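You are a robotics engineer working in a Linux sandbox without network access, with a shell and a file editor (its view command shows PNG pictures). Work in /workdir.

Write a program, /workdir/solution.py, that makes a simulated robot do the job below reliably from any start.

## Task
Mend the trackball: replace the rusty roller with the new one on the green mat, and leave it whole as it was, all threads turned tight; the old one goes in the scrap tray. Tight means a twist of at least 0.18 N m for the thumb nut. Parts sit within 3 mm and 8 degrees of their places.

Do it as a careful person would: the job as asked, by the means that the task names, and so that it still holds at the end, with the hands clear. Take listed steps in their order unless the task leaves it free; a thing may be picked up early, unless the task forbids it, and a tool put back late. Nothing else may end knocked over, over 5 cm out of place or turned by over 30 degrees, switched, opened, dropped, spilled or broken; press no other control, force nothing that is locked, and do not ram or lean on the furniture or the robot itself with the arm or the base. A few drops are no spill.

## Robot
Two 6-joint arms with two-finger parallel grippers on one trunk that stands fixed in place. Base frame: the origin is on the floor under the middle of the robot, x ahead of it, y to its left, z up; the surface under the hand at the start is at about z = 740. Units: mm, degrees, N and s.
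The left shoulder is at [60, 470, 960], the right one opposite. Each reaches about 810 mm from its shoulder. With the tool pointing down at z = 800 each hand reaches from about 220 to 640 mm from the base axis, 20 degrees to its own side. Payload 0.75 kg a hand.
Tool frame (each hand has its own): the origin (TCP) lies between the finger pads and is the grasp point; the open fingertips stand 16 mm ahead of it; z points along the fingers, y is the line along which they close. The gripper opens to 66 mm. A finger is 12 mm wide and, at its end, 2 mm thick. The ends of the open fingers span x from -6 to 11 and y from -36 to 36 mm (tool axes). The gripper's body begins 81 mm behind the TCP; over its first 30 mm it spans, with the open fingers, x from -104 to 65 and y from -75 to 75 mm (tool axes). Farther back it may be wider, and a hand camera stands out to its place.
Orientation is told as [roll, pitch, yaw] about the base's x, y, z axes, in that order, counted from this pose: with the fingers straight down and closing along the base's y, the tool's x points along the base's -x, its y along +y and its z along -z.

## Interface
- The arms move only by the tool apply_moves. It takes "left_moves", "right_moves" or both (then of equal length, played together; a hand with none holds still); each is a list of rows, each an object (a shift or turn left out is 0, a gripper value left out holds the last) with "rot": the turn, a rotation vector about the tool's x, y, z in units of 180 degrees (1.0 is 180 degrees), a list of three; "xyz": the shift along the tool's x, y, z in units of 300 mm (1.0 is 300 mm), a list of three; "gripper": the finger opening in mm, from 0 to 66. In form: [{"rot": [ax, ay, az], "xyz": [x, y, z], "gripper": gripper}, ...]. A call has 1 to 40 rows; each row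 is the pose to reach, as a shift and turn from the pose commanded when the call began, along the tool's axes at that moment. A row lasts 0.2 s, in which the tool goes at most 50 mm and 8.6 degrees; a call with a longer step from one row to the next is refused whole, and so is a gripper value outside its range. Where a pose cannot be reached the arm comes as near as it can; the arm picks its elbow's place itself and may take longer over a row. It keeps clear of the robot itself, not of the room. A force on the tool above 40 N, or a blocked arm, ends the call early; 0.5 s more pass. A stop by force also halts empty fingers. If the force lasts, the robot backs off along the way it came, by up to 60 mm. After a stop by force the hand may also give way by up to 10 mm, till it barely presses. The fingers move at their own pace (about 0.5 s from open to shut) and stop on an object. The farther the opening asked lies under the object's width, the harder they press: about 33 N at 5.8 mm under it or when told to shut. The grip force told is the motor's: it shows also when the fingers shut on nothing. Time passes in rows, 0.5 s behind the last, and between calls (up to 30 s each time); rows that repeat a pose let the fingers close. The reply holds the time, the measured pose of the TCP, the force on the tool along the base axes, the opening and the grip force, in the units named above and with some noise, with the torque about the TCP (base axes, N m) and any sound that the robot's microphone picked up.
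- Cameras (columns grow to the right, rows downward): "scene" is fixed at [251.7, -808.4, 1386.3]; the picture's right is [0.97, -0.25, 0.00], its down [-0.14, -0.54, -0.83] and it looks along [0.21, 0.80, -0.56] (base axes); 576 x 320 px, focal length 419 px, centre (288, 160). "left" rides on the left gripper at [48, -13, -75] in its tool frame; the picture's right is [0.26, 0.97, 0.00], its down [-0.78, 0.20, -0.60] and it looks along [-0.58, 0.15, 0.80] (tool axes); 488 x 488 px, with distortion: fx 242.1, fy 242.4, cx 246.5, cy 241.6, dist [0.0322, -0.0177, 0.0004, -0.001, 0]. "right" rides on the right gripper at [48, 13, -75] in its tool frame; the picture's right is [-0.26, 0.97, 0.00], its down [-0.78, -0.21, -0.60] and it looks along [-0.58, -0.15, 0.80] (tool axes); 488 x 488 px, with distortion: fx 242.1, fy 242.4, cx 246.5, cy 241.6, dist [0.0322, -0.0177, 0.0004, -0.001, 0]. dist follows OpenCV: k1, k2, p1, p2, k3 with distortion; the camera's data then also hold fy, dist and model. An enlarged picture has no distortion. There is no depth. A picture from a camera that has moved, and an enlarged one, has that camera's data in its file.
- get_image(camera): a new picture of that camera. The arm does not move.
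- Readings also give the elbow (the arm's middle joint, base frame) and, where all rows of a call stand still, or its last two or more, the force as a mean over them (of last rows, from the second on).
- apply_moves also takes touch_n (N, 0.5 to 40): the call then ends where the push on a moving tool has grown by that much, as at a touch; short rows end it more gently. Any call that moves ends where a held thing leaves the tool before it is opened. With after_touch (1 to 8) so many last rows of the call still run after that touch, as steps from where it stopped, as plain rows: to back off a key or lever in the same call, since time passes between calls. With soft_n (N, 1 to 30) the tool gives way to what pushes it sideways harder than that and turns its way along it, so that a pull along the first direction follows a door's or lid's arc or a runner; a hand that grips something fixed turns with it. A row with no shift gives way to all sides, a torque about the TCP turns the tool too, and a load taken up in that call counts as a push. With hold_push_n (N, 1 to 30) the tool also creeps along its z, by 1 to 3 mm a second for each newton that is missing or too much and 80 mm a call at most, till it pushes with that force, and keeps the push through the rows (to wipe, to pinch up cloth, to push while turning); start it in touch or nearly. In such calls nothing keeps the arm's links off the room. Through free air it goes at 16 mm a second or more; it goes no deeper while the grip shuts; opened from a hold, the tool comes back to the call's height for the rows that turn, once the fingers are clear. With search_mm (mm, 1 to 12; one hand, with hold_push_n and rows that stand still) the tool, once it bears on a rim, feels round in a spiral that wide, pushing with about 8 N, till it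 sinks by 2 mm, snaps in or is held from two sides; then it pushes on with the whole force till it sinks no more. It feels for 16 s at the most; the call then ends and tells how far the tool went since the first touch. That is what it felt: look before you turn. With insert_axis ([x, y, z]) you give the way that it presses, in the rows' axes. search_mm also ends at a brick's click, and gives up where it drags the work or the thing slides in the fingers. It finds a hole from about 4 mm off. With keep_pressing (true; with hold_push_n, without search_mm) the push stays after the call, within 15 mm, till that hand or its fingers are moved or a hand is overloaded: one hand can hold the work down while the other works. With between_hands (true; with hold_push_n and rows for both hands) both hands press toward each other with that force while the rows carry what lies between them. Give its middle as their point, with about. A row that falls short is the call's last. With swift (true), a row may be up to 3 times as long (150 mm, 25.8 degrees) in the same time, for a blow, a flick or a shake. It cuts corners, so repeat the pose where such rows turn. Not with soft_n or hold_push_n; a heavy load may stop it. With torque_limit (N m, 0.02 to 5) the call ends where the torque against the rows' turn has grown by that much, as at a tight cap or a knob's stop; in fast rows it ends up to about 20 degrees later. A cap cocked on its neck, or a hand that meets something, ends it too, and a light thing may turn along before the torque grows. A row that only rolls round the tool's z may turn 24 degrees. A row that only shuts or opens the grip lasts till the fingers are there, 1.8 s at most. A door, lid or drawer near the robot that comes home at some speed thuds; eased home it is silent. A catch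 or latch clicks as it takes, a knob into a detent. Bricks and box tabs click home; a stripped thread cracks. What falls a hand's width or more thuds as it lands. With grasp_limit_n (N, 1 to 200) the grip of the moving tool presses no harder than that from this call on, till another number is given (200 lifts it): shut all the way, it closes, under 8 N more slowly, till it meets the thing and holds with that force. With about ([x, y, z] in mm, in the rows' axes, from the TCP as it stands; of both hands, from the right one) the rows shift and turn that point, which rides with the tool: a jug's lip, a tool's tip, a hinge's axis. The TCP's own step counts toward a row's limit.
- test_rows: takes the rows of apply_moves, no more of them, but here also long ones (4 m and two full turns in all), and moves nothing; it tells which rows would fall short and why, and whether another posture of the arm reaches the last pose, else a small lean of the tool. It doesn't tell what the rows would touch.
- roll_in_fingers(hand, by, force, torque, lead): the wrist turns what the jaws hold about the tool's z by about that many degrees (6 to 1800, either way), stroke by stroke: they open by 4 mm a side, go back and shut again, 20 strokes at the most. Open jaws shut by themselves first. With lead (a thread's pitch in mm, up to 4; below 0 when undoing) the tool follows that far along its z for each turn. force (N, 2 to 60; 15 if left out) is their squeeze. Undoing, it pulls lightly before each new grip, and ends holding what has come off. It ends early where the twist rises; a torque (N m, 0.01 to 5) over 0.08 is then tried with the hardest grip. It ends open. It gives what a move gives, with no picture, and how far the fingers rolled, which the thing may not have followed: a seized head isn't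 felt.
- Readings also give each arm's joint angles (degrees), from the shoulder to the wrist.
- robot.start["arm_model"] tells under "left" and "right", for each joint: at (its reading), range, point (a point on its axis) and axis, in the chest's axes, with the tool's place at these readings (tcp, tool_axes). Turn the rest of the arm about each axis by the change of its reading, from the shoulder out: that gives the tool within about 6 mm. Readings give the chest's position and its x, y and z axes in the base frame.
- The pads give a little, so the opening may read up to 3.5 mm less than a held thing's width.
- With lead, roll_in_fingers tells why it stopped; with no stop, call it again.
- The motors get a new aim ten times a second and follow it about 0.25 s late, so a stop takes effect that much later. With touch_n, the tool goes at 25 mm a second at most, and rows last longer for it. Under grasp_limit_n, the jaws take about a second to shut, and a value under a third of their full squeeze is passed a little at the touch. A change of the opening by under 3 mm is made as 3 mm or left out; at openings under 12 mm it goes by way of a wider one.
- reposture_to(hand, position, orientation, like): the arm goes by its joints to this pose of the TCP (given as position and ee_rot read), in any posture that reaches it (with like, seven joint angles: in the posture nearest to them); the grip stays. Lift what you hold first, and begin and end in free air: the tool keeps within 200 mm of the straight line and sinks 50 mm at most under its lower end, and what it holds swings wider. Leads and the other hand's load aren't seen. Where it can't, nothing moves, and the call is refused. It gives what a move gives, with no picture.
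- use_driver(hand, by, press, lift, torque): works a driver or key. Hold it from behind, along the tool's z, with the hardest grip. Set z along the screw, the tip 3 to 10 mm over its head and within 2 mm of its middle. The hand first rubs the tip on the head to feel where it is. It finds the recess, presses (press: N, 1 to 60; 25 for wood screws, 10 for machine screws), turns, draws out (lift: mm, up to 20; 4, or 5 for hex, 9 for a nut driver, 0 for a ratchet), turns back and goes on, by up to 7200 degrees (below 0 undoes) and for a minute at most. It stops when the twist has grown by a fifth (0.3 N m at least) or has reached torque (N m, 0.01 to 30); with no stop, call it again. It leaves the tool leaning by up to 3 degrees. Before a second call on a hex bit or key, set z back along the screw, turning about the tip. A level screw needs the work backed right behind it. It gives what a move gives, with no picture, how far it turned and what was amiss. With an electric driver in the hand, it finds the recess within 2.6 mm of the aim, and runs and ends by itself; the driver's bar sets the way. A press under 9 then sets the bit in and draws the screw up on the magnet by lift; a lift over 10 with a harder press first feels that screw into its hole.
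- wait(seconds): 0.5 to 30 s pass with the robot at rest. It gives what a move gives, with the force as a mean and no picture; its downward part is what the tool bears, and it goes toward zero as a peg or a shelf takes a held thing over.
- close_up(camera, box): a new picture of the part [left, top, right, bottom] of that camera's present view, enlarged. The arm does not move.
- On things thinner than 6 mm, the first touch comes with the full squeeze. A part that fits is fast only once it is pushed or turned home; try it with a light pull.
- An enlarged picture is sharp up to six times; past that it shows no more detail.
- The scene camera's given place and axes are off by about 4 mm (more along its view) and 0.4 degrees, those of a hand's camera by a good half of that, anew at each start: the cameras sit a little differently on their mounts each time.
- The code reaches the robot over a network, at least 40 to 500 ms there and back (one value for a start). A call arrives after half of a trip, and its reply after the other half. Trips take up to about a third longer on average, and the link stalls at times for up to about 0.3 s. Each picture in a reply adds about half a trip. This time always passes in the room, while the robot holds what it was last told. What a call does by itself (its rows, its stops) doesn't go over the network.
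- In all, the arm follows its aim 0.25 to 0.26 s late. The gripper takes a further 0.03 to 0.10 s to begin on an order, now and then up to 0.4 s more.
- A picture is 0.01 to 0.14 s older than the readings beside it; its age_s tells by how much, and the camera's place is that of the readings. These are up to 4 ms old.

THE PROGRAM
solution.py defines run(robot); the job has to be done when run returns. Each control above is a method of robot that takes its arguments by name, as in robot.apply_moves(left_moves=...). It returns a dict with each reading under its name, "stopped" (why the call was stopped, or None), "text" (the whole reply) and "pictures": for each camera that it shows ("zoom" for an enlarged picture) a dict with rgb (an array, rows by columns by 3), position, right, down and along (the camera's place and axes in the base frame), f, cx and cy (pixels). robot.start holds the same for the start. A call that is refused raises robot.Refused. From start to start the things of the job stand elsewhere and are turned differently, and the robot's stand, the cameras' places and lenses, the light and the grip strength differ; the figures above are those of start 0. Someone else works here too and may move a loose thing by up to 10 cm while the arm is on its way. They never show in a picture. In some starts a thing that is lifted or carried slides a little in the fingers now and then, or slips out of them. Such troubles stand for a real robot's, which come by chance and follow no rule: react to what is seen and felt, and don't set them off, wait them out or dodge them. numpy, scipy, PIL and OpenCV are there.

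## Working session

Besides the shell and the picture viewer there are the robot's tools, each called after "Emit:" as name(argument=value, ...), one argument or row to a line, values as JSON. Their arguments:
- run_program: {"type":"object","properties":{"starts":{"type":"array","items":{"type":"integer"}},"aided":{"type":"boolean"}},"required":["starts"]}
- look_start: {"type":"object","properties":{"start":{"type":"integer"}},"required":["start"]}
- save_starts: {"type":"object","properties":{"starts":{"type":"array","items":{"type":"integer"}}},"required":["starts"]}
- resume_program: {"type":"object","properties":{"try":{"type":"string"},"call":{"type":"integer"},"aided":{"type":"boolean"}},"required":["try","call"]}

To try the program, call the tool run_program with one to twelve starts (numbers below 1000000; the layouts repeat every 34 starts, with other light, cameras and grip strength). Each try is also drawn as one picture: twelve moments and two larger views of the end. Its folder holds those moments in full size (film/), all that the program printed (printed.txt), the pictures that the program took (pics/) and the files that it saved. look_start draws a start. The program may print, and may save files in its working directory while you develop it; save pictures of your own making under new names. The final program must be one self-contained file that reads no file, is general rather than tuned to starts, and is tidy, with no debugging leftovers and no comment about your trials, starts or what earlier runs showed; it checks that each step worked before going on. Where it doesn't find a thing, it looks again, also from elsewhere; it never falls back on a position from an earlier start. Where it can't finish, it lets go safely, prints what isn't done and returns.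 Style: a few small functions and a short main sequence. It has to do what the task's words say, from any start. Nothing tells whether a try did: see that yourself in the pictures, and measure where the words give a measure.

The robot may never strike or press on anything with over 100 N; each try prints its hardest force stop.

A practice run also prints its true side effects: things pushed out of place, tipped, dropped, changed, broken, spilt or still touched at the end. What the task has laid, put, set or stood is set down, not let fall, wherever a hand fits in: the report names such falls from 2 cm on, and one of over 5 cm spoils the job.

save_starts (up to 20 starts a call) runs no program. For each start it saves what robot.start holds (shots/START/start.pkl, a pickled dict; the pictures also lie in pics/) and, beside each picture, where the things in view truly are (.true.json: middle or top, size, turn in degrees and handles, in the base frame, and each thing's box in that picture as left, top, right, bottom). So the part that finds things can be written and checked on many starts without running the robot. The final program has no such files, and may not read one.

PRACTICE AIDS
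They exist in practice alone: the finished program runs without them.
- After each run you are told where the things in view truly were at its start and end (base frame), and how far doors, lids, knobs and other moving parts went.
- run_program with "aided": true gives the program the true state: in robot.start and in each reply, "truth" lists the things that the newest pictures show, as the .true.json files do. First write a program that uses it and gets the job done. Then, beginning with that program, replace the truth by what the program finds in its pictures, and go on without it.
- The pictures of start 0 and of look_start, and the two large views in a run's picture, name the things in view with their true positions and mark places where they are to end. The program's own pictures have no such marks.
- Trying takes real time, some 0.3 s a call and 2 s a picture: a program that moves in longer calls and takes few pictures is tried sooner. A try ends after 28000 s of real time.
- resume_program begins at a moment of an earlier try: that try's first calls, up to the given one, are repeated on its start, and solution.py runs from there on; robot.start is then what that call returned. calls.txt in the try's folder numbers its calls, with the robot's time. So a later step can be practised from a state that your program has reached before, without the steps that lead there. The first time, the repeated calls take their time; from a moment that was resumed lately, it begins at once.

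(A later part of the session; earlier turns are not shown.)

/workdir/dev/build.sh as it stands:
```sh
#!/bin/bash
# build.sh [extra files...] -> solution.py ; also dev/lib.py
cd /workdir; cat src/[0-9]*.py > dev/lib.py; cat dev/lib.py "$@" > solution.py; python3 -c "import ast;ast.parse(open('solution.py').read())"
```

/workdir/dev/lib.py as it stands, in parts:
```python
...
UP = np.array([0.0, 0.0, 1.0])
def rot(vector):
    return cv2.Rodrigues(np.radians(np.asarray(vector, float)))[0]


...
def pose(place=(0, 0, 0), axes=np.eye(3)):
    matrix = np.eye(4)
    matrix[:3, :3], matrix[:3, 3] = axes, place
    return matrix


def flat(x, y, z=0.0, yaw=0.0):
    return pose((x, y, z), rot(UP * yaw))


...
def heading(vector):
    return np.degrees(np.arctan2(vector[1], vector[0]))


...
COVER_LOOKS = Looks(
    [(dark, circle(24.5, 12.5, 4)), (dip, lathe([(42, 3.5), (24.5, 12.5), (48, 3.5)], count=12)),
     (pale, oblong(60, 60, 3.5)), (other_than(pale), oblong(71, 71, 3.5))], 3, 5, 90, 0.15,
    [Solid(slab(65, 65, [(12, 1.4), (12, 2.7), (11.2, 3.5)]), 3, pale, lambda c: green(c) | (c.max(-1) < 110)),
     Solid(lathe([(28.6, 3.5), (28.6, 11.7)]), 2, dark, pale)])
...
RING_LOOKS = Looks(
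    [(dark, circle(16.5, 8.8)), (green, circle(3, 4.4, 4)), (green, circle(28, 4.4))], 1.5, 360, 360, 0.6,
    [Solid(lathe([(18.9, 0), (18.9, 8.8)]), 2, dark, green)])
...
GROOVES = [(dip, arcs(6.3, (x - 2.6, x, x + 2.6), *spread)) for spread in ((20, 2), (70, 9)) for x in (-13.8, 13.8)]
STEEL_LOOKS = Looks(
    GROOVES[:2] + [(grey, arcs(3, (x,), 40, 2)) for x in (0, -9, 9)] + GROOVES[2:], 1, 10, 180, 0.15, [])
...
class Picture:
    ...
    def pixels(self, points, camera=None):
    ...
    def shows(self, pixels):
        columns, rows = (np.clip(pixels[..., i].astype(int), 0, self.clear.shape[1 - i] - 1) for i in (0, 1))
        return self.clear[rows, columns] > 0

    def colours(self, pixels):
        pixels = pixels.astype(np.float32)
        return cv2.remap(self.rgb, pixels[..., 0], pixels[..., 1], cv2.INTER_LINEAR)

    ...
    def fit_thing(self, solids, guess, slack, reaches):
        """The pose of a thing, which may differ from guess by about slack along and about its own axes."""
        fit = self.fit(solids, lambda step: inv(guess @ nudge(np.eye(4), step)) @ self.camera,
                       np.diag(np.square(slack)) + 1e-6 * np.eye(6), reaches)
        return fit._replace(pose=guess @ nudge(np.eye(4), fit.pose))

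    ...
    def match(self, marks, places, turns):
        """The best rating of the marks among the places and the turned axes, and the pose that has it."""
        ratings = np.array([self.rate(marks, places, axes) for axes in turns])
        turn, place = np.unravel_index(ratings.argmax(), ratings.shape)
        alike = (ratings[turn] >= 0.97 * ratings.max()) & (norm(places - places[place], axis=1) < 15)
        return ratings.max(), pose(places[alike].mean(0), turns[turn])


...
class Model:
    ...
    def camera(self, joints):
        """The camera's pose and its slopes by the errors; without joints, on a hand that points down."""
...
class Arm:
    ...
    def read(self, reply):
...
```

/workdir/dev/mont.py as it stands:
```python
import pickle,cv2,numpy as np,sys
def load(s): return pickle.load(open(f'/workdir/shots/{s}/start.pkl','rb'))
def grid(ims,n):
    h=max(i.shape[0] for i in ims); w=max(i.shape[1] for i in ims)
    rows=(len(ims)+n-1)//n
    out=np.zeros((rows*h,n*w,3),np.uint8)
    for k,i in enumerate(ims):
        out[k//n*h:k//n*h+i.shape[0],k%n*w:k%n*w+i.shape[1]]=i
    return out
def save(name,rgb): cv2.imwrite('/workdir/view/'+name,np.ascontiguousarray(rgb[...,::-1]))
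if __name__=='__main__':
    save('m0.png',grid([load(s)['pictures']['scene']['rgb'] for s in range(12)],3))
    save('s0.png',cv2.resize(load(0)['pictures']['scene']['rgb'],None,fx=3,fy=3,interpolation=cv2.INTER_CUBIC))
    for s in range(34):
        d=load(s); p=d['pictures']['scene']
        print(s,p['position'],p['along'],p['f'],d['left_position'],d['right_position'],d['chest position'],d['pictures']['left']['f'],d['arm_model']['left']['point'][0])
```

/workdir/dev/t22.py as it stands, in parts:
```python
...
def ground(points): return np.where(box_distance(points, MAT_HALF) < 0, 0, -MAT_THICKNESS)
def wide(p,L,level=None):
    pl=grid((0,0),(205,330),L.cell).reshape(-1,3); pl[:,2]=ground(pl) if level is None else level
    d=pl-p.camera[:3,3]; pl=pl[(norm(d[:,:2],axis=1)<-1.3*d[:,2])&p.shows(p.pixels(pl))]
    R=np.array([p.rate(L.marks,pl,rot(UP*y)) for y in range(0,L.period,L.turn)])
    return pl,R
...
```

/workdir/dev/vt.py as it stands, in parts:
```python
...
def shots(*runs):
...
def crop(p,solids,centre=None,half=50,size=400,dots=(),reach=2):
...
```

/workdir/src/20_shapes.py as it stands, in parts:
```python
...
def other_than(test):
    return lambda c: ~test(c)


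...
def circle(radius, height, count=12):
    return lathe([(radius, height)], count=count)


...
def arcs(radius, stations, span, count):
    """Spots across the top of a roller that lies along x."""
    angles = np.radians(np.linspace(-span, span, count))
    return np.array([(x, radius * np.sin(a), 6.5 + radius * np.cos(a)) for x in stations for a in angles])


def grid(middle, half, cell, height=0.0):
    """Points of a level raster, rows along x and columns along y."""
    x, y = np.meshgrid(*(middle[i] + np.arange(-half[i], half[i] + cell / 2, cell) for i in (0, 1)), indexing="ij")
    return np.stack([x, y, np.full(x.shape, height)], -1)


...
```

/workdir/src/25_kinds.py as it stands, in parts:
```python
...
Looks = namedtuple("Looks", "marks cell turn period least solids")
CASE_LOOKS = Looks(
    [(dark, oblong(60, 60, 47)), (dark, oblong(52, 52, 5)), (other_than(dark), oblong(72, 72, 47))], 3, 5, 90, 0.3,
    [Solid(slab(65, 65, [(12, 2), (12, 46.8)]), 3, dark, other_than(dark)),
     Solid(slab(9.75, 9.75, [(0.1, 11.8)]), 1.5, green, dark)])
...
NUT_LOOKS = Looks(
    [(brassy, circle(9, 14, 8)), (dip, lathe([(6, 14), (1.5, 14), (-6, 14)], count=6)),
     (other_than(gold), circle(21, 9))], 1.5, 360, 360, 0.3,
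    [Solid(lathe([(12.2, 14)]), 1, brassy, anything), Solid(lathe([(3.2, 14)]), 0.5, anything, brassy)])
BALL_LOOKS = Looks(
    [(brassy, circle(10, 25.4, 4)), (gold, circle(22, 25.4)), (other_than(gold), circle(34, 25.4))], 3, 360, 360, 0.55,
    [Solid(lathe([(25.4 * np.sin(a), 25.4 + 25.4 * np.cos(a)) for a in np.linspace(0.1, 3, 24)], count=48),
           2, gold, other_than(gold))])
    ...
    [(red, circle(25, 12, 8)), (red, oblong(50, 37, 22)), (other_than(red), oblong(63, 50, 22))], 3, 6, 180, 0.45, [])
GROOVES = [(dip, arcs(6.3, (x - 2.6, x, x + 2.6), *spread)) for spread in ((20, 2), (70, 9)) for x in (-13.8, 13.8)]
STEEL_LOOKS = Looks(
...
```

View /workdir/view/a.png

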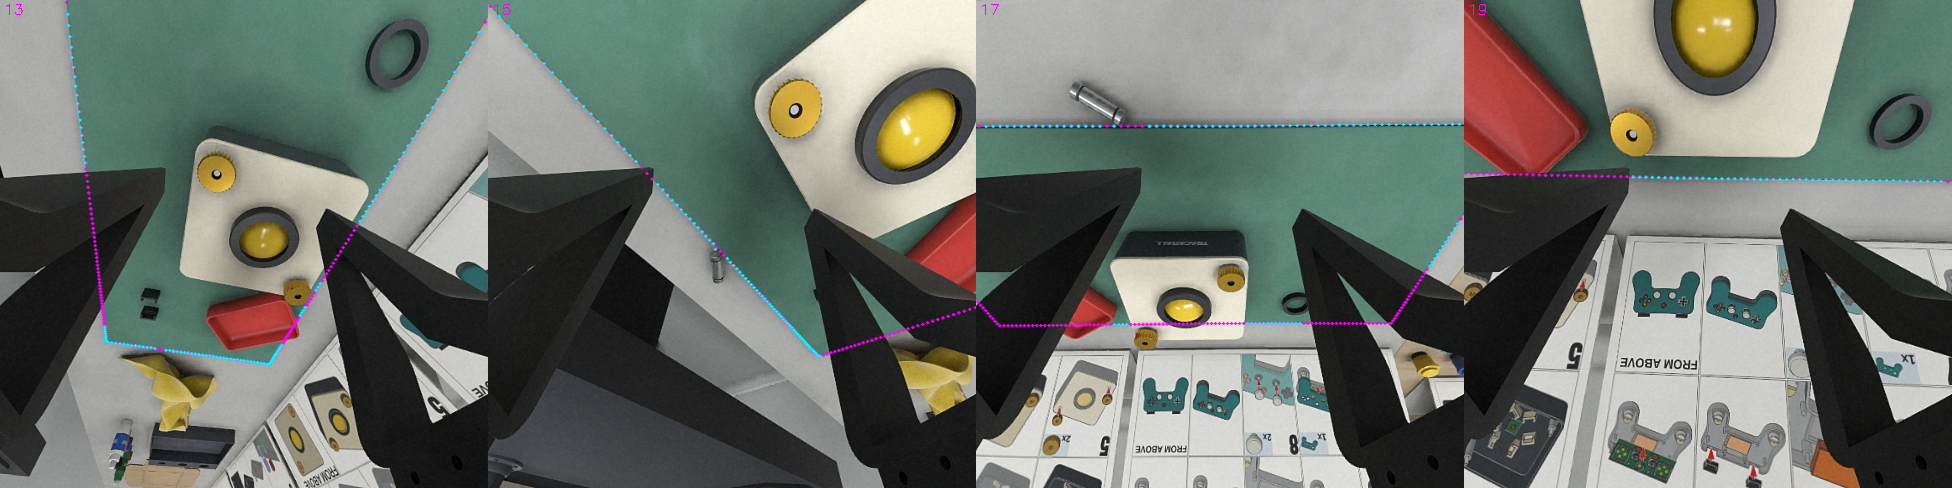

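```bash
cd /workdir/dev; cat > t26.py <<'E'
from vt import *
from t22 import ground
for run in sys.argv[1:]:
    S=shots(run); T={}
    for p in S.values():
        for n,c,y,t in p.more[1] or []:
            if n!='roller' or c[2]<760: T[n]=(np.array(c),y,t)
    o=np.r_[T['green mat'][0][:2],746.5]; r=T['roller'][0]-o; print(run,'roller',r,T['roller'][1]%180,'cover',T['trackball cover'][0]-o)
    for p in list(S.values())[2:]:
        out=''
        sc,g=p.match(COVER_LOOKS.marks,grid((30,0),(20,20),3,47).reshape(-1,3),[rot(UP*y) for y in range(-45,45,5)])
        if sc>.3:
            f=p.fit_thing(COVER_LOOKS.solids,g,[5,5,0.5,.1,.1,4],(10,5,2)); out+=' cover %.2f %s yaw %.2f %s'%(sc,f.pose[:3,3],heading(f.pose[:,0]),f.hits)
        sc,g=p.match(RING_LOOKS.marks,grid((85,140),(20,20),1.5).reshape(-1,3),[np.eye(3)])
        if sc>.6:
            f=p.fit_thing(RING_LOOKS.solids,g,[5,5,0.5,.1,.1,4],(4,2)); out+=' ring %.2f %s %s'%(sc,f.pose[:3,3],f.hits)
        pl=grid(r,(20,20),1).reshape(-1,3); pl[:,2]=ground(pl)
        sc,g=p.match(STEEL_LOOKS.marks,pl,[rot(UP*y) for y in range(0,180,10)])
        if sc>.2:
            s2,g2=p.match(GROOVES[2:],grid(g[:3,3],(5,5),.3,g[2,3]).reshape(-1,3),[rot(UP*y)@g[:3,:3] for y in np.arange(-18,18.1,1.5)])
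            out+=' roller %.2f %s %d > %.2f %s %d'%(sc,g[:2,3]-r[:2],heading(g[:,0]),s2,g2[:2,3]-r[:2],heading(g2[:,0]))
        if out: print(p.n,p.side[0],out)
E
python3 t26.py 017_start3 018_start23 018_start1
```

```text
017_start3 roller [-151.   -55.    -0.5] 58.0 cover [30.   0.  52.5]
7 l  cover 0.33 [30.54 -0.12 46.6 ] yaw -0.07 [87 40] ring 1.00 [ 85.15 140.1    0.15] [69]
9 l  ring 1.00 [ 85.15 139.89   0.38] [69]
13 l  cover 0.86 [30.19  0.16 47.14] yaw 0.04 [132  99] ring 1.00 [ 85.13 140.34   0.41] [67]
15 l  cover 0.59 [30.17  0.23 47.34] yaw -0.10 [66 84] roller 0.35 [ 1. -1.] 59 > 0.60 [-0.1 -0.3] 56
17 l  cover 0.62 [31.17 -0.35 46.95] yaw 0.07 [100  99] ring 0.77 [ 85.52 139.98  -0.05] [40] roller 0.80 [  1. -10.] 0 > 0.86 [  0.8 -10.5] 0
19 l  cover 0.44 [29.98 -0.15 47.33] yaw 0.08 [77 52] ring 1.00 [ 85.06 140.24   0.3 ] [62]
21 l  ring 1.00 [ 85.34 139.86   0.04] [69]
23 l  roller 0.59 [ 0. -1.] 59 > 0.68 [-0.8 -0.3] 59
25 l  roller 0.65 [ 2.  -5.5] 0 > 0.77 [ 2.1 -6.6] -1
29 r  cover 0.77 [30.43 -0.02 46.77] yaw 0.05 [116  99] ring 1.00 [ 85.28 139.98   0.1 ] [69]
33 r  cover 0.34 [30.19  1.33 46.89] yaw 0.09 [51 34]
35 r  roller 0.45 [ 4. -3.] 59 > 0.68 [ 3.4 -2.7] 55
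37 r  cover 0.54 [30.36  1.03 46.6 ] yaw -0.29 [54 67] roller 0.63 [ 3. -3.] 59 > 0.73 [ 2.6 -2.2] 59
39 r  roller 0.37 [ 2. -2.] 59 > 0.42 [ 2.4 -2.5] 61
41 r  cover 0.76 [29.71 -0.45 47.11] yaw 0.23 [117  99]
46 r  roller 0.38 [ 0. -1.] 59 > 0.48 [-0.5 -0.9] 56
48 r  roller 0.51 [ 0. -1.] 59 > 0.56 [ 0.1 -1.2] 63
018_start23 roller [-183.  -123.     0.5] 119.0 cover [30.   0.  52.5]
7 l  cover 0.31 [30.4   0.22 46.46] yaw -0.11 [86 39] ring 1.00 [ 84.93 140.36   0.15] [69]
9 l  ring 1.00 [ 85.07 139.91   0.44] [69]
13 l  cover 0.86 [30.18 -0.05 47.08] yaw 0.05 [131  99] ring 1.00 [ 85.22 140.15   0.25] [64]
15 l  cover 0.61 [30.08 -0.05 47.12] yaw -0.13 [66 93]
17 l  cover 0.65 [31.21 -0.04 46.58] yaw 0.04 [98 99] ring 0.80 [ 85.49 140.08  -0.06] [42]
19 l  cover 0.65 [29.91  0.05 46.91] yaw 0.02 [83 61] ring 1.00 [ 85.09 140.21   0.22] [62]
21 l  ring 1.00 [ 85.51 139.87   0.03] [69]
23 l  roller 0.33 [1. 0.] 119 > 0.44 [0.05 0.1 ] 115
25 l  roller 0.62 [1. 0.] 119 > 0.69 [0.35 0.1 ] 115
29 r  cover 0.50 [30.69  0.49 46.56] yaw 0.04 [105  61] ring 1.00 [ 85.21 140.32  -0.  ] [69]
37 r  cover 0.52 [30.46  1.76 46.5 ] yaw -0.34 [55 58]
39 r  roller 0.48 [3. 1.] 119 > 0.60 [4.   1.55] 122
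41 r  cover 0.31 [29.    3.29 46.51] yaw 0.06 [67 30]
45 r  roller 0.55 [1. 0.] 119 > 0.61 [ 0.8 -0.2] 121
47 r  roller 0.51 [1. 0.] 119 > 0.72 [ 0.5 -0.5] 118
018_start1 roller [ -78.  -113.     6.5] 69.0 cover [30.   0.  52.5]
7 l  cover 0.42 [30.71  0.05 46.77] yaw 0.11 [84 44] ring 1.00 [ 85.22 140.38   0.14] [69]
9 l  ring 1.00 [ 85.18 139.91   0.35] [69]
13 l  cover 0.88 [30.22  0.09 47.17] yaw 0.05 [134  99] ring 0.96 [ 85.24 140.28   0.2 ] [61]
15 l  cover 0.59 [30.09  0.   47.08] yaw -0.03 [55 79] roller 0.54 [ 0. -1.] 70 > 0.65 [-0.2  -0.45] 70
17 l  cover 0.63 [30.69 -0.23 47.06] yaw -0.04 [96 99] ring 0.82 [ 85.64 140.02  -0.05] [46]
19 l  cover 0.46 [30.14 -0.49 47.  ] yaw 0.18 [72 51] ring 1.00 [ 85.15 139.84   0.23] [65]
21 l  ring 1.00 [ 85.35 139.84  -0.01] [69]
23 l  cover 0.65 [30.43  0.05 47.04] yaw 0.14 [87 99] ring 0.67 [ 85.26 139.96   0.01] [49] roller 0.79 [0. 0.] 70 > 0.87 [-0.05 -0.35] 68
26 r  cover 0.54 [30.32 -0.12 46.55] yaw 0.04 [68 93] roller 0.67 [0. 0.] 70 > 0.77 [-0.35 -0.2 ] 68
30 r  cover 0.42 [30.18  1.22 46.74] yaw -0.17 [67 47] roller 0.52 [0. 1.] 70 > 0.76 [-0.2   0.65] 68
32 r  cover 0.71 [30.1   0.   47.04] yaw -0.11 [125  51] roller 0.49 [ 2. -1.] 70 > 0.63 [ 2.55 -1.5 ] 71
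34 r  cover 0.66 [30.1  -0.09 47.17] yaw 0.09 [85 98] roller 0.22 [ 1. -1.] 59 > 0.63 [-0.1 -0.3] 69
36 r  roller 0.82 [ 0. -1.] 70 > 0.86 [-0.05 -0.9 ] 68
38 r  cover 0.66 [29.97 -0.02 47.26] yaw 0.07 [91 84] ring 1.00 [ 85.   140.08   0.22] [68]
40 r  roller 0.75 [0. 1.] 70 > 0.88 [0.4  0.95] 68
42 r  roller 0.63 [0. 0.] 70 > 0.75 [-0.2 -0.2] 70
```

```bash
cd /workdir && python3 - <<'E'
p='src/20_shapes.py'; s=open(p).read()
s=s.replace("    return lambda c: ~test(c)","    return lambda c: test(c) < 0.5")
open(p,'w').write(s)
p='src/25_kinds.py'; s=open(p).read()
a=s.index('GROOVES =')
s=s[:a]+'''BANDS = [(dip, arcs(6.3, (x - 2.6, x, x + 2.6), *spread)) for spread in ((20, 2), (70, 9)) for x in (-13.8, 13.8)]
BAND_ENDS = [(other_than(dip), arcs(14, (x - 2.6, x, x + 2.6), 70, 2)) for x in (-13.8, 13.8)]
STEEL_LOOKS = Looks(
    BANDS + [(grey, arcs(3, (x,), 40, 2)) for x in (0, -9, 9)] + BAND_ENDS, 1, 10, 180, 0.2, [])
RUST_LOOKS = Looks(
    [(brown, arcs(3, (x,), 40, 2)) for x in (0, -9, 9)] + BANDS[2:], 1, 10, 180, 0.2, [])


'''
open(p,'w').write(s)
E
dev/build.sh; cd dev; sed -i 's/GROOVES/BANDS/' t26.py; cat > t27.py <<'E'
from vt import *
from t22 import ground,wide
S=shots('009','010','011')
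def slot(a): return flat(30,0,0,a)@flat(26.3,0,15.7,90)
for n,p in S.items():
    out=''
    for name,L,level in [('case',CASE_LOOKS,0),('nut',NUT_LOOKS,None),('nutc',NUT_LOOKS,50.5),('ball',BALL_LOOKS,4),('cov',COVER_LOOKS,0),('rust',RUST_LOOKS,15.7)]:
        pl,R=wide(p,L,level); t,i=np.unravel_index(R.argmax(),R.shape)
        if R.max()>.2:
            sc,g=p.match(L.marks,pl,[rot(UP*t*L.turn)])
            out+=' |%s %.2f %s %d'%(name,sc,g[:2,3].round(0),t*L.turn)
            if L.solids and sc>L.least: f=p.fit_thing(L.solids,g,[5,5,0.5,.1,.1,4],(10,5,2) if L.cell>2 else (4,2)); out+='>%s %.1f %s'%(f.pose[:3,3].round(1),heading(f.pose[:,0]),f.hits)
    print(n,out)
E
(timeout 500 python3 -u t22.py r >/tmp/r.txt &); python3 t27.py; sleep 60; cat /tmp/r.txt
```

```text
104  |nut 0.47 [-19.  12.] 0>[-19.3  11.7   0.2] 0.3 [48 28] |nutc 0.91 [-17.  43.] 0>[-17.3  44.   51.6] 0.1 [40 23] |ball 0.49 [-10.  27.] 0
107  |nut 0.29 [ 0. 48.] 0 |nutc 0.83 [-8. 43.] 0>[-8.6 43.4 50.5] -1.2 [37 19] |ball 0.70 [ 50. -21.] 0>[ 51.4 -24.6   4. ] -0.0 [4]
110  |nut 0.83 [-81. 104.] 0>[-80.1 103.2   0.2] -0.2 [13 18] |nutc 0.26 [-114.  117.] 0
112  |nut 0.87 [-89. 110.] 0>[-88.3 109.6   1. ] 0.3 [50 41] |nutc 0.26 [-110.  118.] 0
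114  |nut 0.94 [-89. 110.] 0>[-89.2 109.3  -0.5] -0.5 [76 41] |nutc 0.24 [-122.  123.] 0
117  |nut 0.30 [106. -82.] 0>[105.1 -81.7   0. ] -0.0 [13 18] |nutc 0.38 [ 66. -40.] 0>[ 67.1 -39.5  50.3] -0.6 [35 27] |ball 0.92 [ 50. -15.] 0>[ 57.6 -22.1   4.2] -0.4 [25]
124  |nut 0.67 [114. -70.] 0>[113.9 -70.5  -0.1] 0.6 [18 20] |nutc 1.00 [ 79. -49.] 0>[ 78.6 -48.3  50.1] 0.0 [70 41] |ball 0.33 [104. -60.] 0 |cov 0.23 [50. -6.] 20>[47.3 -6.   0.1] 25.8 [3 6]
126  |case 0.21 [ 47. -81.] 25 |nut 0.34 [110. -48.] 0>[109.4 -46.9  -0. ] 0.0 [19  9] |nutc 0.94 [ 79. -48.] 0>[ 78.7 -48.4  50.1] 0.2 [72 41] |ball 0.55 [106. -63.] 0 |cov 0.22 [  41. -111.] 15>[  41.2 -110.8   -0.1] 14.4 [8 1]
196  |nut 0.32 [60. -8.] 0>[61. -7.  0.] 0.2 [14  9] |nutc 0.42 [100. -63.] 0>[ 99.7 -63.3  50.4] -0.1 [17 18] |ball 0.68 [128. -76.] 0>[128.1 -76.7   3.9] -0.8 [19]
214  |case 0.25 [-94.  36.] 0 |nut 0.96 [-101.   68.] 0>[-100.3   67.3   -1. ] 0.7 [77 41] |ball 0.27 [-103.   96.] 0
217  |nut 0.35 [ 23. -21.] 0>[ 23.  -21.4  -0. ] 0.2 [ 9 10] |nutc 0.32 [ 24. -16.] 0>[ 25.1 -16.7  50.6] 0.5 [16 12] |ball 1.00 [38. -3.] 0>[40.  -4.9  4. ] -1.6 [39]
224  |nut 0.32 [ 25. -25.] 0>[ 24.4 -24.3   0. ] 0.3 [18 16] |nutc 0.31 [ 25. -16.] 0>[ 24.7 -16.9  50.5] 0.4 [14 11] |ball 1.00 [40. -6.] 0>[40.7 -7.1  3.9] 0.7 [35]
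230  |case 0.22 [ 72. -32.] 5 |nut 0.30 [ 36. -36.] 0 |nutc 0.27 [44.  3.] 0 |ball 1.00 [41. -7.] 0>[41.6 -8.1  4.2] 0.3 [35]
232  |case 0.21 [ 77. -30.] 5 |nut 0.27 [ 51. -40.] 0 |nutc 0.25 [41. -8.] 0 |ball 0.96 [41. -8.] 0>[42.1 -7.9  4. ] 0.4 [33]
252  |case 0.23 [ 83. -33.] 0 |nut 0.34 [50. 16.] 0>[50.5 17.5  0. ] 0.1 [14  7] |nutc 0.30 [24.  2.] 0>[24.4  2.  50.4] -0.8 [42 14] |ball 0.67 [38. -6.] 0>[34.2 -2.9  4.1] -0.1 [30]
264  |case 0.22 [ 17. 183.] 15 |nut 0.33 [ 16. 268.] 0>[ 16.8 269.4  -0.2] 0.7 [13  5] |nutc 0.31 [-50. 248.] 0>[-50.5 247.5  50.6] -1.0 [14  4] |cov 0.74 [-19. 204.] 85>[-19.9 205.7   1.8] 89.2 [100  71]
266  |case 0.22 [ 17. 180.] 15 |cov 0.78 [-18. 206.] 85>[-19.7 205.9   0.9] 89.2 [104  82]
269  |case 0.94 [29. -2.] 0>[28.3  0.3  0.3] -0.9 [131   0] |nut 0.46 [ 28. 150.] 0>[ 27.7 150.3   0. ] 0.5 [11 18] |nutc 0.31 [20. 27.] 0>[19.7 28.1 50.6] 0.1 [12  6] |ball 1.00 [33. -1.] 0>[31.8  0.2  4.6] -1.0 [37] |cov 0.27 [ 92. -57.] 5>[ 92.3 -47.3  -0.1] 5.0 [2 4] |rust 0.61 [15. 24.] 40
271  |case 0.88 [29.  0.] 0>[28.4  0.1  0.2] -0.9 [123   0] |nut 1.00 [-85. 121.] 0>[-85.  121.5  -0.2] 0.1 [77 41] |nutc 0.59 [-60.  74.] 0>[-59.6  73.3  50.5] 0.1 [ 4 27] |ball 1.00 [30.  4.] 0>[30.5  4.8  4.4] 0.6 [30] |cov 0.26 [86. 60.] 40>[86.  59.9  0. ] 39.8 [ 4 12]
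273  |case 0.90 [26. -3.] 0>[28.4 -2.7  0.3] -0.9 [76  0] |nut 0.56 [-102.   69.] 0>[-102.    68.3    0.2] -0.7 [43 31] |nutc 0.43 [-56.  60.] 0>[-56.4  60.2  50.5] -0.1 [ 0 15] |ball 1.00 [25. -4.] 0>[24.6 -3.5  4.2] 0.0 [27] |cov 0.26 [ 74. -18.] 75>[ 72.7 -18.1  -0.3] 75.5 [7 6] |rust 0.42 [15. 25.] 20
280  |case 0.66 [32. -3.] 0>[28.6  0.4  0.3] -0.9 [71  0] |nut 0.26 [  8. -16.] 0 |nutc 0.25 [-1.  9.] 0 |ball 0.89 [38. -3.] 0>[37.6 -2.4  4.2] 0.5 [22] |cov 0.29 [110. -27.] 55>[112.9 -29.4   0. ] 53.8 [ 7 14] |rust 0.64 [16. 24.] 40
282  |case 0.63 [32. -2.] 0>[28.6  0.4  0.3] -0.9 [80  0] |nut 0.26 [35. 27.] 0 |nutc 0.24 [-1. 18.] 0 |ball 0.83 [38. -3.] 0>[37.6 -4.5  4.1] 1.1 [22] |cov 0.23 [110. -33.] 80>[113.2 -29.6  -0. ] 80.5 [ 5 15] |rust 0.70 [17. 23.] 30
284  |case 0.59 [32. -2.] 0>[28.4  0.2  0.3] -0.9 [100   6] |nut 0.30 [ 35. 134.] 0>[ 34.2 133.2   0. ] 0.3 [7 6] |nutc 0.28 [ 5. -3.] 0 |ball 0.58 [38. -3.] 0>[38.1 -4.2  3.9] -0.4 [6] |rust 0.64 [16. 23.] 30
286  |nutc 0.22 [ 60. 140.] 0 |ball 0.58 [146. 105.] 0>[141.9 106.4   4. ] -0.1 [12] |rust 0.63 [15. 23.] 30
292  |nut 0.53 [ 29. 157.] 0>[ 28.8 157.8   0.2] -0.1 [16 36] |nutc 0.31 [ 84. 152.] 0>[ 84.1 151.8  50.4] -0.1 [13 12] |ball 0.94 [ 89. 138.] 0>[ 85.7 141.2   6. ] 0.1 [64]
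295  |nutc 0.22 [ 96. 156.] 0 |ball 1.00 [ 87. 140.] 0>[ 85.3 140.2   4.3] 0.1 [93]
297  |case 0.96 [29.  0.] 0>[28.4  0.2 -0.1] -0.9 [149  50] |nut 1.00 [ 26. 151.] 0>[ 25.8 150.8   0. ] 0.0 [22 41] |nutc 1.00 [ 16. 116.] 0>[ 16.9 116.   50.5] -0.2 [44 24] |ball 0.51 [ 83. 141.] 0 |cov 0.65 [-20. 206.] 0>[-19.8 207.9  -0.5] -0.9 [101  61] |rust 0.76 [16. 23.] 30
299  |case 0.96 [29. -1.] 0>[28.3  0.3  0.4] -0.9 [131  52] |nut 0.24 [-24.  62.] 0 |nutc 0.62 [186.   0.] 0>[186.3   0.5  50.4] 0.2 [32  8] |cov 0.32 [ 83. -57.] 80>[ 78.  -53.1  -0. ] 76.2 [7 6] |rust 0.24 [14. 25.] 30
301  |case 0.96 [28. -2.] 0>[28.3  0.1  0.2] -0.9 [96 52] |nut 1.00 [ 29. 152.] 0>[ 29.2 151.9  -0. ] -0.2 [29 41] |nutc 1.00 [ 40. 122.] 0>[ 40.  122.   50.5] 0.2 [29 23] |cov 0.33 [-16. 201.] 0>[-20.6 207.1  -0.2] -0.1 [28 51] |rust 0.78 [16. 22.] 30
303  |case 0.81 [26. -8.] 10>[27.5 -3.2 -0.7] 2.5 [31  9] |nut 0.71 [-103.   66.] 0>[-102.2   67.9    0.2] -0.3 [36 35] |nutc 0.43 [35. 94.] 0>[35.  94.3 50.4] 0.1 [9 4] |cov 0.31 [ 44. -36.] 45>[ 44.3 -35.8   0.1] 46.1 [10  0] |rust 0.72 [15. 23.] 30
306  |case 0.86 [29.  0.] 5>[28.4  0.2  0.4] -0.9 [87 52] |nut 0.27 [-85.  62.] 0 |nutc 0.21 [-44.  58.] 0 |cov 0.27 [80. 21.] 15>[78.1 20.  -0.2] 14.3 [ 2 21] |rust 0.77 [15. 23.] 30
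309  |case 0.85 [28.  0.] 0>[28.4  0.3  0.2] -0.9 [99 52] |nut 0.47 [196.  80.] 0>[195.3  79.4  -6.5] -0.2 [15 14] |nutc 0.26 [125.  57.] 0 |cov 0.32 [ 95. -60.] 50>[ 94.6 -61.2  -0.2] 55.0 [5 9] |rust 0.44 [16. 23.] 40
313  |case 0.84 [29.  6.] 5>[28.4  0.3  0.1] -0.9 [110  52] |nut 1.00 [ 25. 148.] 0>[ 24.9 147.9   0.2] 0.3 [35 41] |nutc 1.00 [11. 98.] 0>[10.4 97.9 50.1] -0.9 [40 21] |cov 0.25 [98. 54.] 40>[98.9 56.1 -0. ] 36.8 [ 5 12] |rust 0.90 [16. 23.] 30
317  |case 0.85 [26.  2.] 0>[28.3  0.   0.3] -0.9 [116  29] |nut 1.00 [-102.   69.] 0>[-102.1   68.3    0.1] 0.5 [76 41] |nutc 1.00 [24. 86.] 0>[22.9 85.9 50.3] -0.1 [48 22] |ball 0.83 [ 83. 135.] 0>[ 85.  140.2   4.7] 0.0 [99] |cov 0.41 [ 8. 45.] 85>[ 8.9 43.3 -0.4] 86.4 [21  7] |rust 0.68 [16. 23.] 30
320  |case 0.94 [29.  1.] 0>[28.3 -0.1  0.4] -0.9 [136   0] |nut 0.91 [-85. 122.] 0>[-85.4 121.3  -0.2] 0.6 [66 41] |nutc 0.88 [-56.  84.] 0>[-57.3  84.8  50.4] -0.1 [ 3 23] |ball 0.78 [ 83. 144.] 0>[ 84.8 141.    4. ] -0.0 [73] |cov 1.00 [-20. 207.] 0>[-20.5 207.8  -0.3] -0.8 [166  99] |rust 0.61 [16. 22.] 40
322  |case 0.70 [30.  0.] 0>[28.3 -0.1  0.4] -0.8 [90 52] |ball 0.70 [ 86. 146.] 0>[ 85.  140.7   4.2] 0.1 [52] |cov 0.27 [89.  0.] 15>[88.2 -2.2 -0.1] 17.3 [ 5 10] |rust 0.82 [16. 22.] 40
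325  |case 0.38 [20. -3.] 0>[16.6  0.3 -0.1] -0.9 [32  6] |nut 0.25 [ 22. -33.] 0 |nutc 0.31 [-10. -38.] 0>[ -9.6 -37.9  50.5] -0.0 [4 0]
328 
331  |case 0.33 [8. 9.] 70>[8.5 7.7 0. ] 72.9 [4 0] |nut 0.22 [11. 15.] 0 |rust 0.60 [16. 23.] 30
334  |case 0.54 [29. 15.] 45>[30.3 15.7 -0.1] 43.3 [18  1] |nut 0.22 [ 66. -15.] 0 |nutc 0.43 [-56.  57.] 0>[-55.6  56.3  50.5] 0.1 [12  9] |cov 0.25 [14. 78.] 25>[16.1 76.1 -0.1] 23.7 [ 4 12] |rust 0.54 [16. 23.] 30
018_start0 18/14 0/0 0/0 0/0 0/0 0/0 84/0 0/0 72/13 76/53 0/0 0/0 0/0 80/21 0/9 0/0 0/0 0/0 20
018_start1 0/9 0/0 0/0 9/0 37/0 0/0 0/0 0/0 78/0 66/0 0/0 51/0 49/0 18/0 68/0 0/0 75/0 63/0 20
018_start23 0/0 0/0 0/0 0/0 19/8 0/0 0/0 0/0 33/0 51/0 0/0 0/11 0/0 0/0 0/0 48/15 0/0 0/0 55/0 50/11 18
018_start26 0/0 0/0 0/0 0/0 0/0 0/0 0/0 0/0 52/9 35/30 41/0 0/0 0/0 0/0 0/0 0/0 0/0 44/0 65/8 61/12 18
018_start29 0/22 0/0 0/0 0/0 0/0 0/0 71/10 0/0 72/12 53/13 27/0 0/14 0/18 0/0 0/0 0/0 0/0 0/9 17
```

```bash
cd /workdir/dev; tail -2 /tmp/r.txt; cat > t28.py <<'E'
from vt import *
ims=[]
for run in ['018_start0','018_start1','018_start23','018_start26','018_start29','018_start30','017_start3']:
    S=shots(run); L=[]
    for p in S.values():
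        for c in (np.array([-18,48,64.5]),np.array([78,-48,64.5])):
            d=norm(p.camera[:3,3]-c)
            if p.shows(p.pixels(c)) and d<260: L.append((p.colours(p.pixels(circle(9,0)+c)[None]).mean(),d,p,c))
    L.sort(key=lambda a:-a[0]); L=L[:6]+L[-3:]
    ims+=[crop(p,[],c,half=242*25/d,size=130) for _,d,p,c in L]
save('a.png',tile(ims,9))
E
python3 t28.py
```

```text
018_start30 63/0 0/0 0/0 53/0 0/0 37/0 0/0 0/0 50/0 0/0 0/0 0/0 0/0 0/0 0/0 0/0 0/0 17
017_start3 0/15 0/0 0/0 0/0 34/0 51/49 0/0 0/0 59/14 60/23 0/0 0/0 18/8 44/26 62/22 36/0 0/11 0/0 38/0 51/9 20
```

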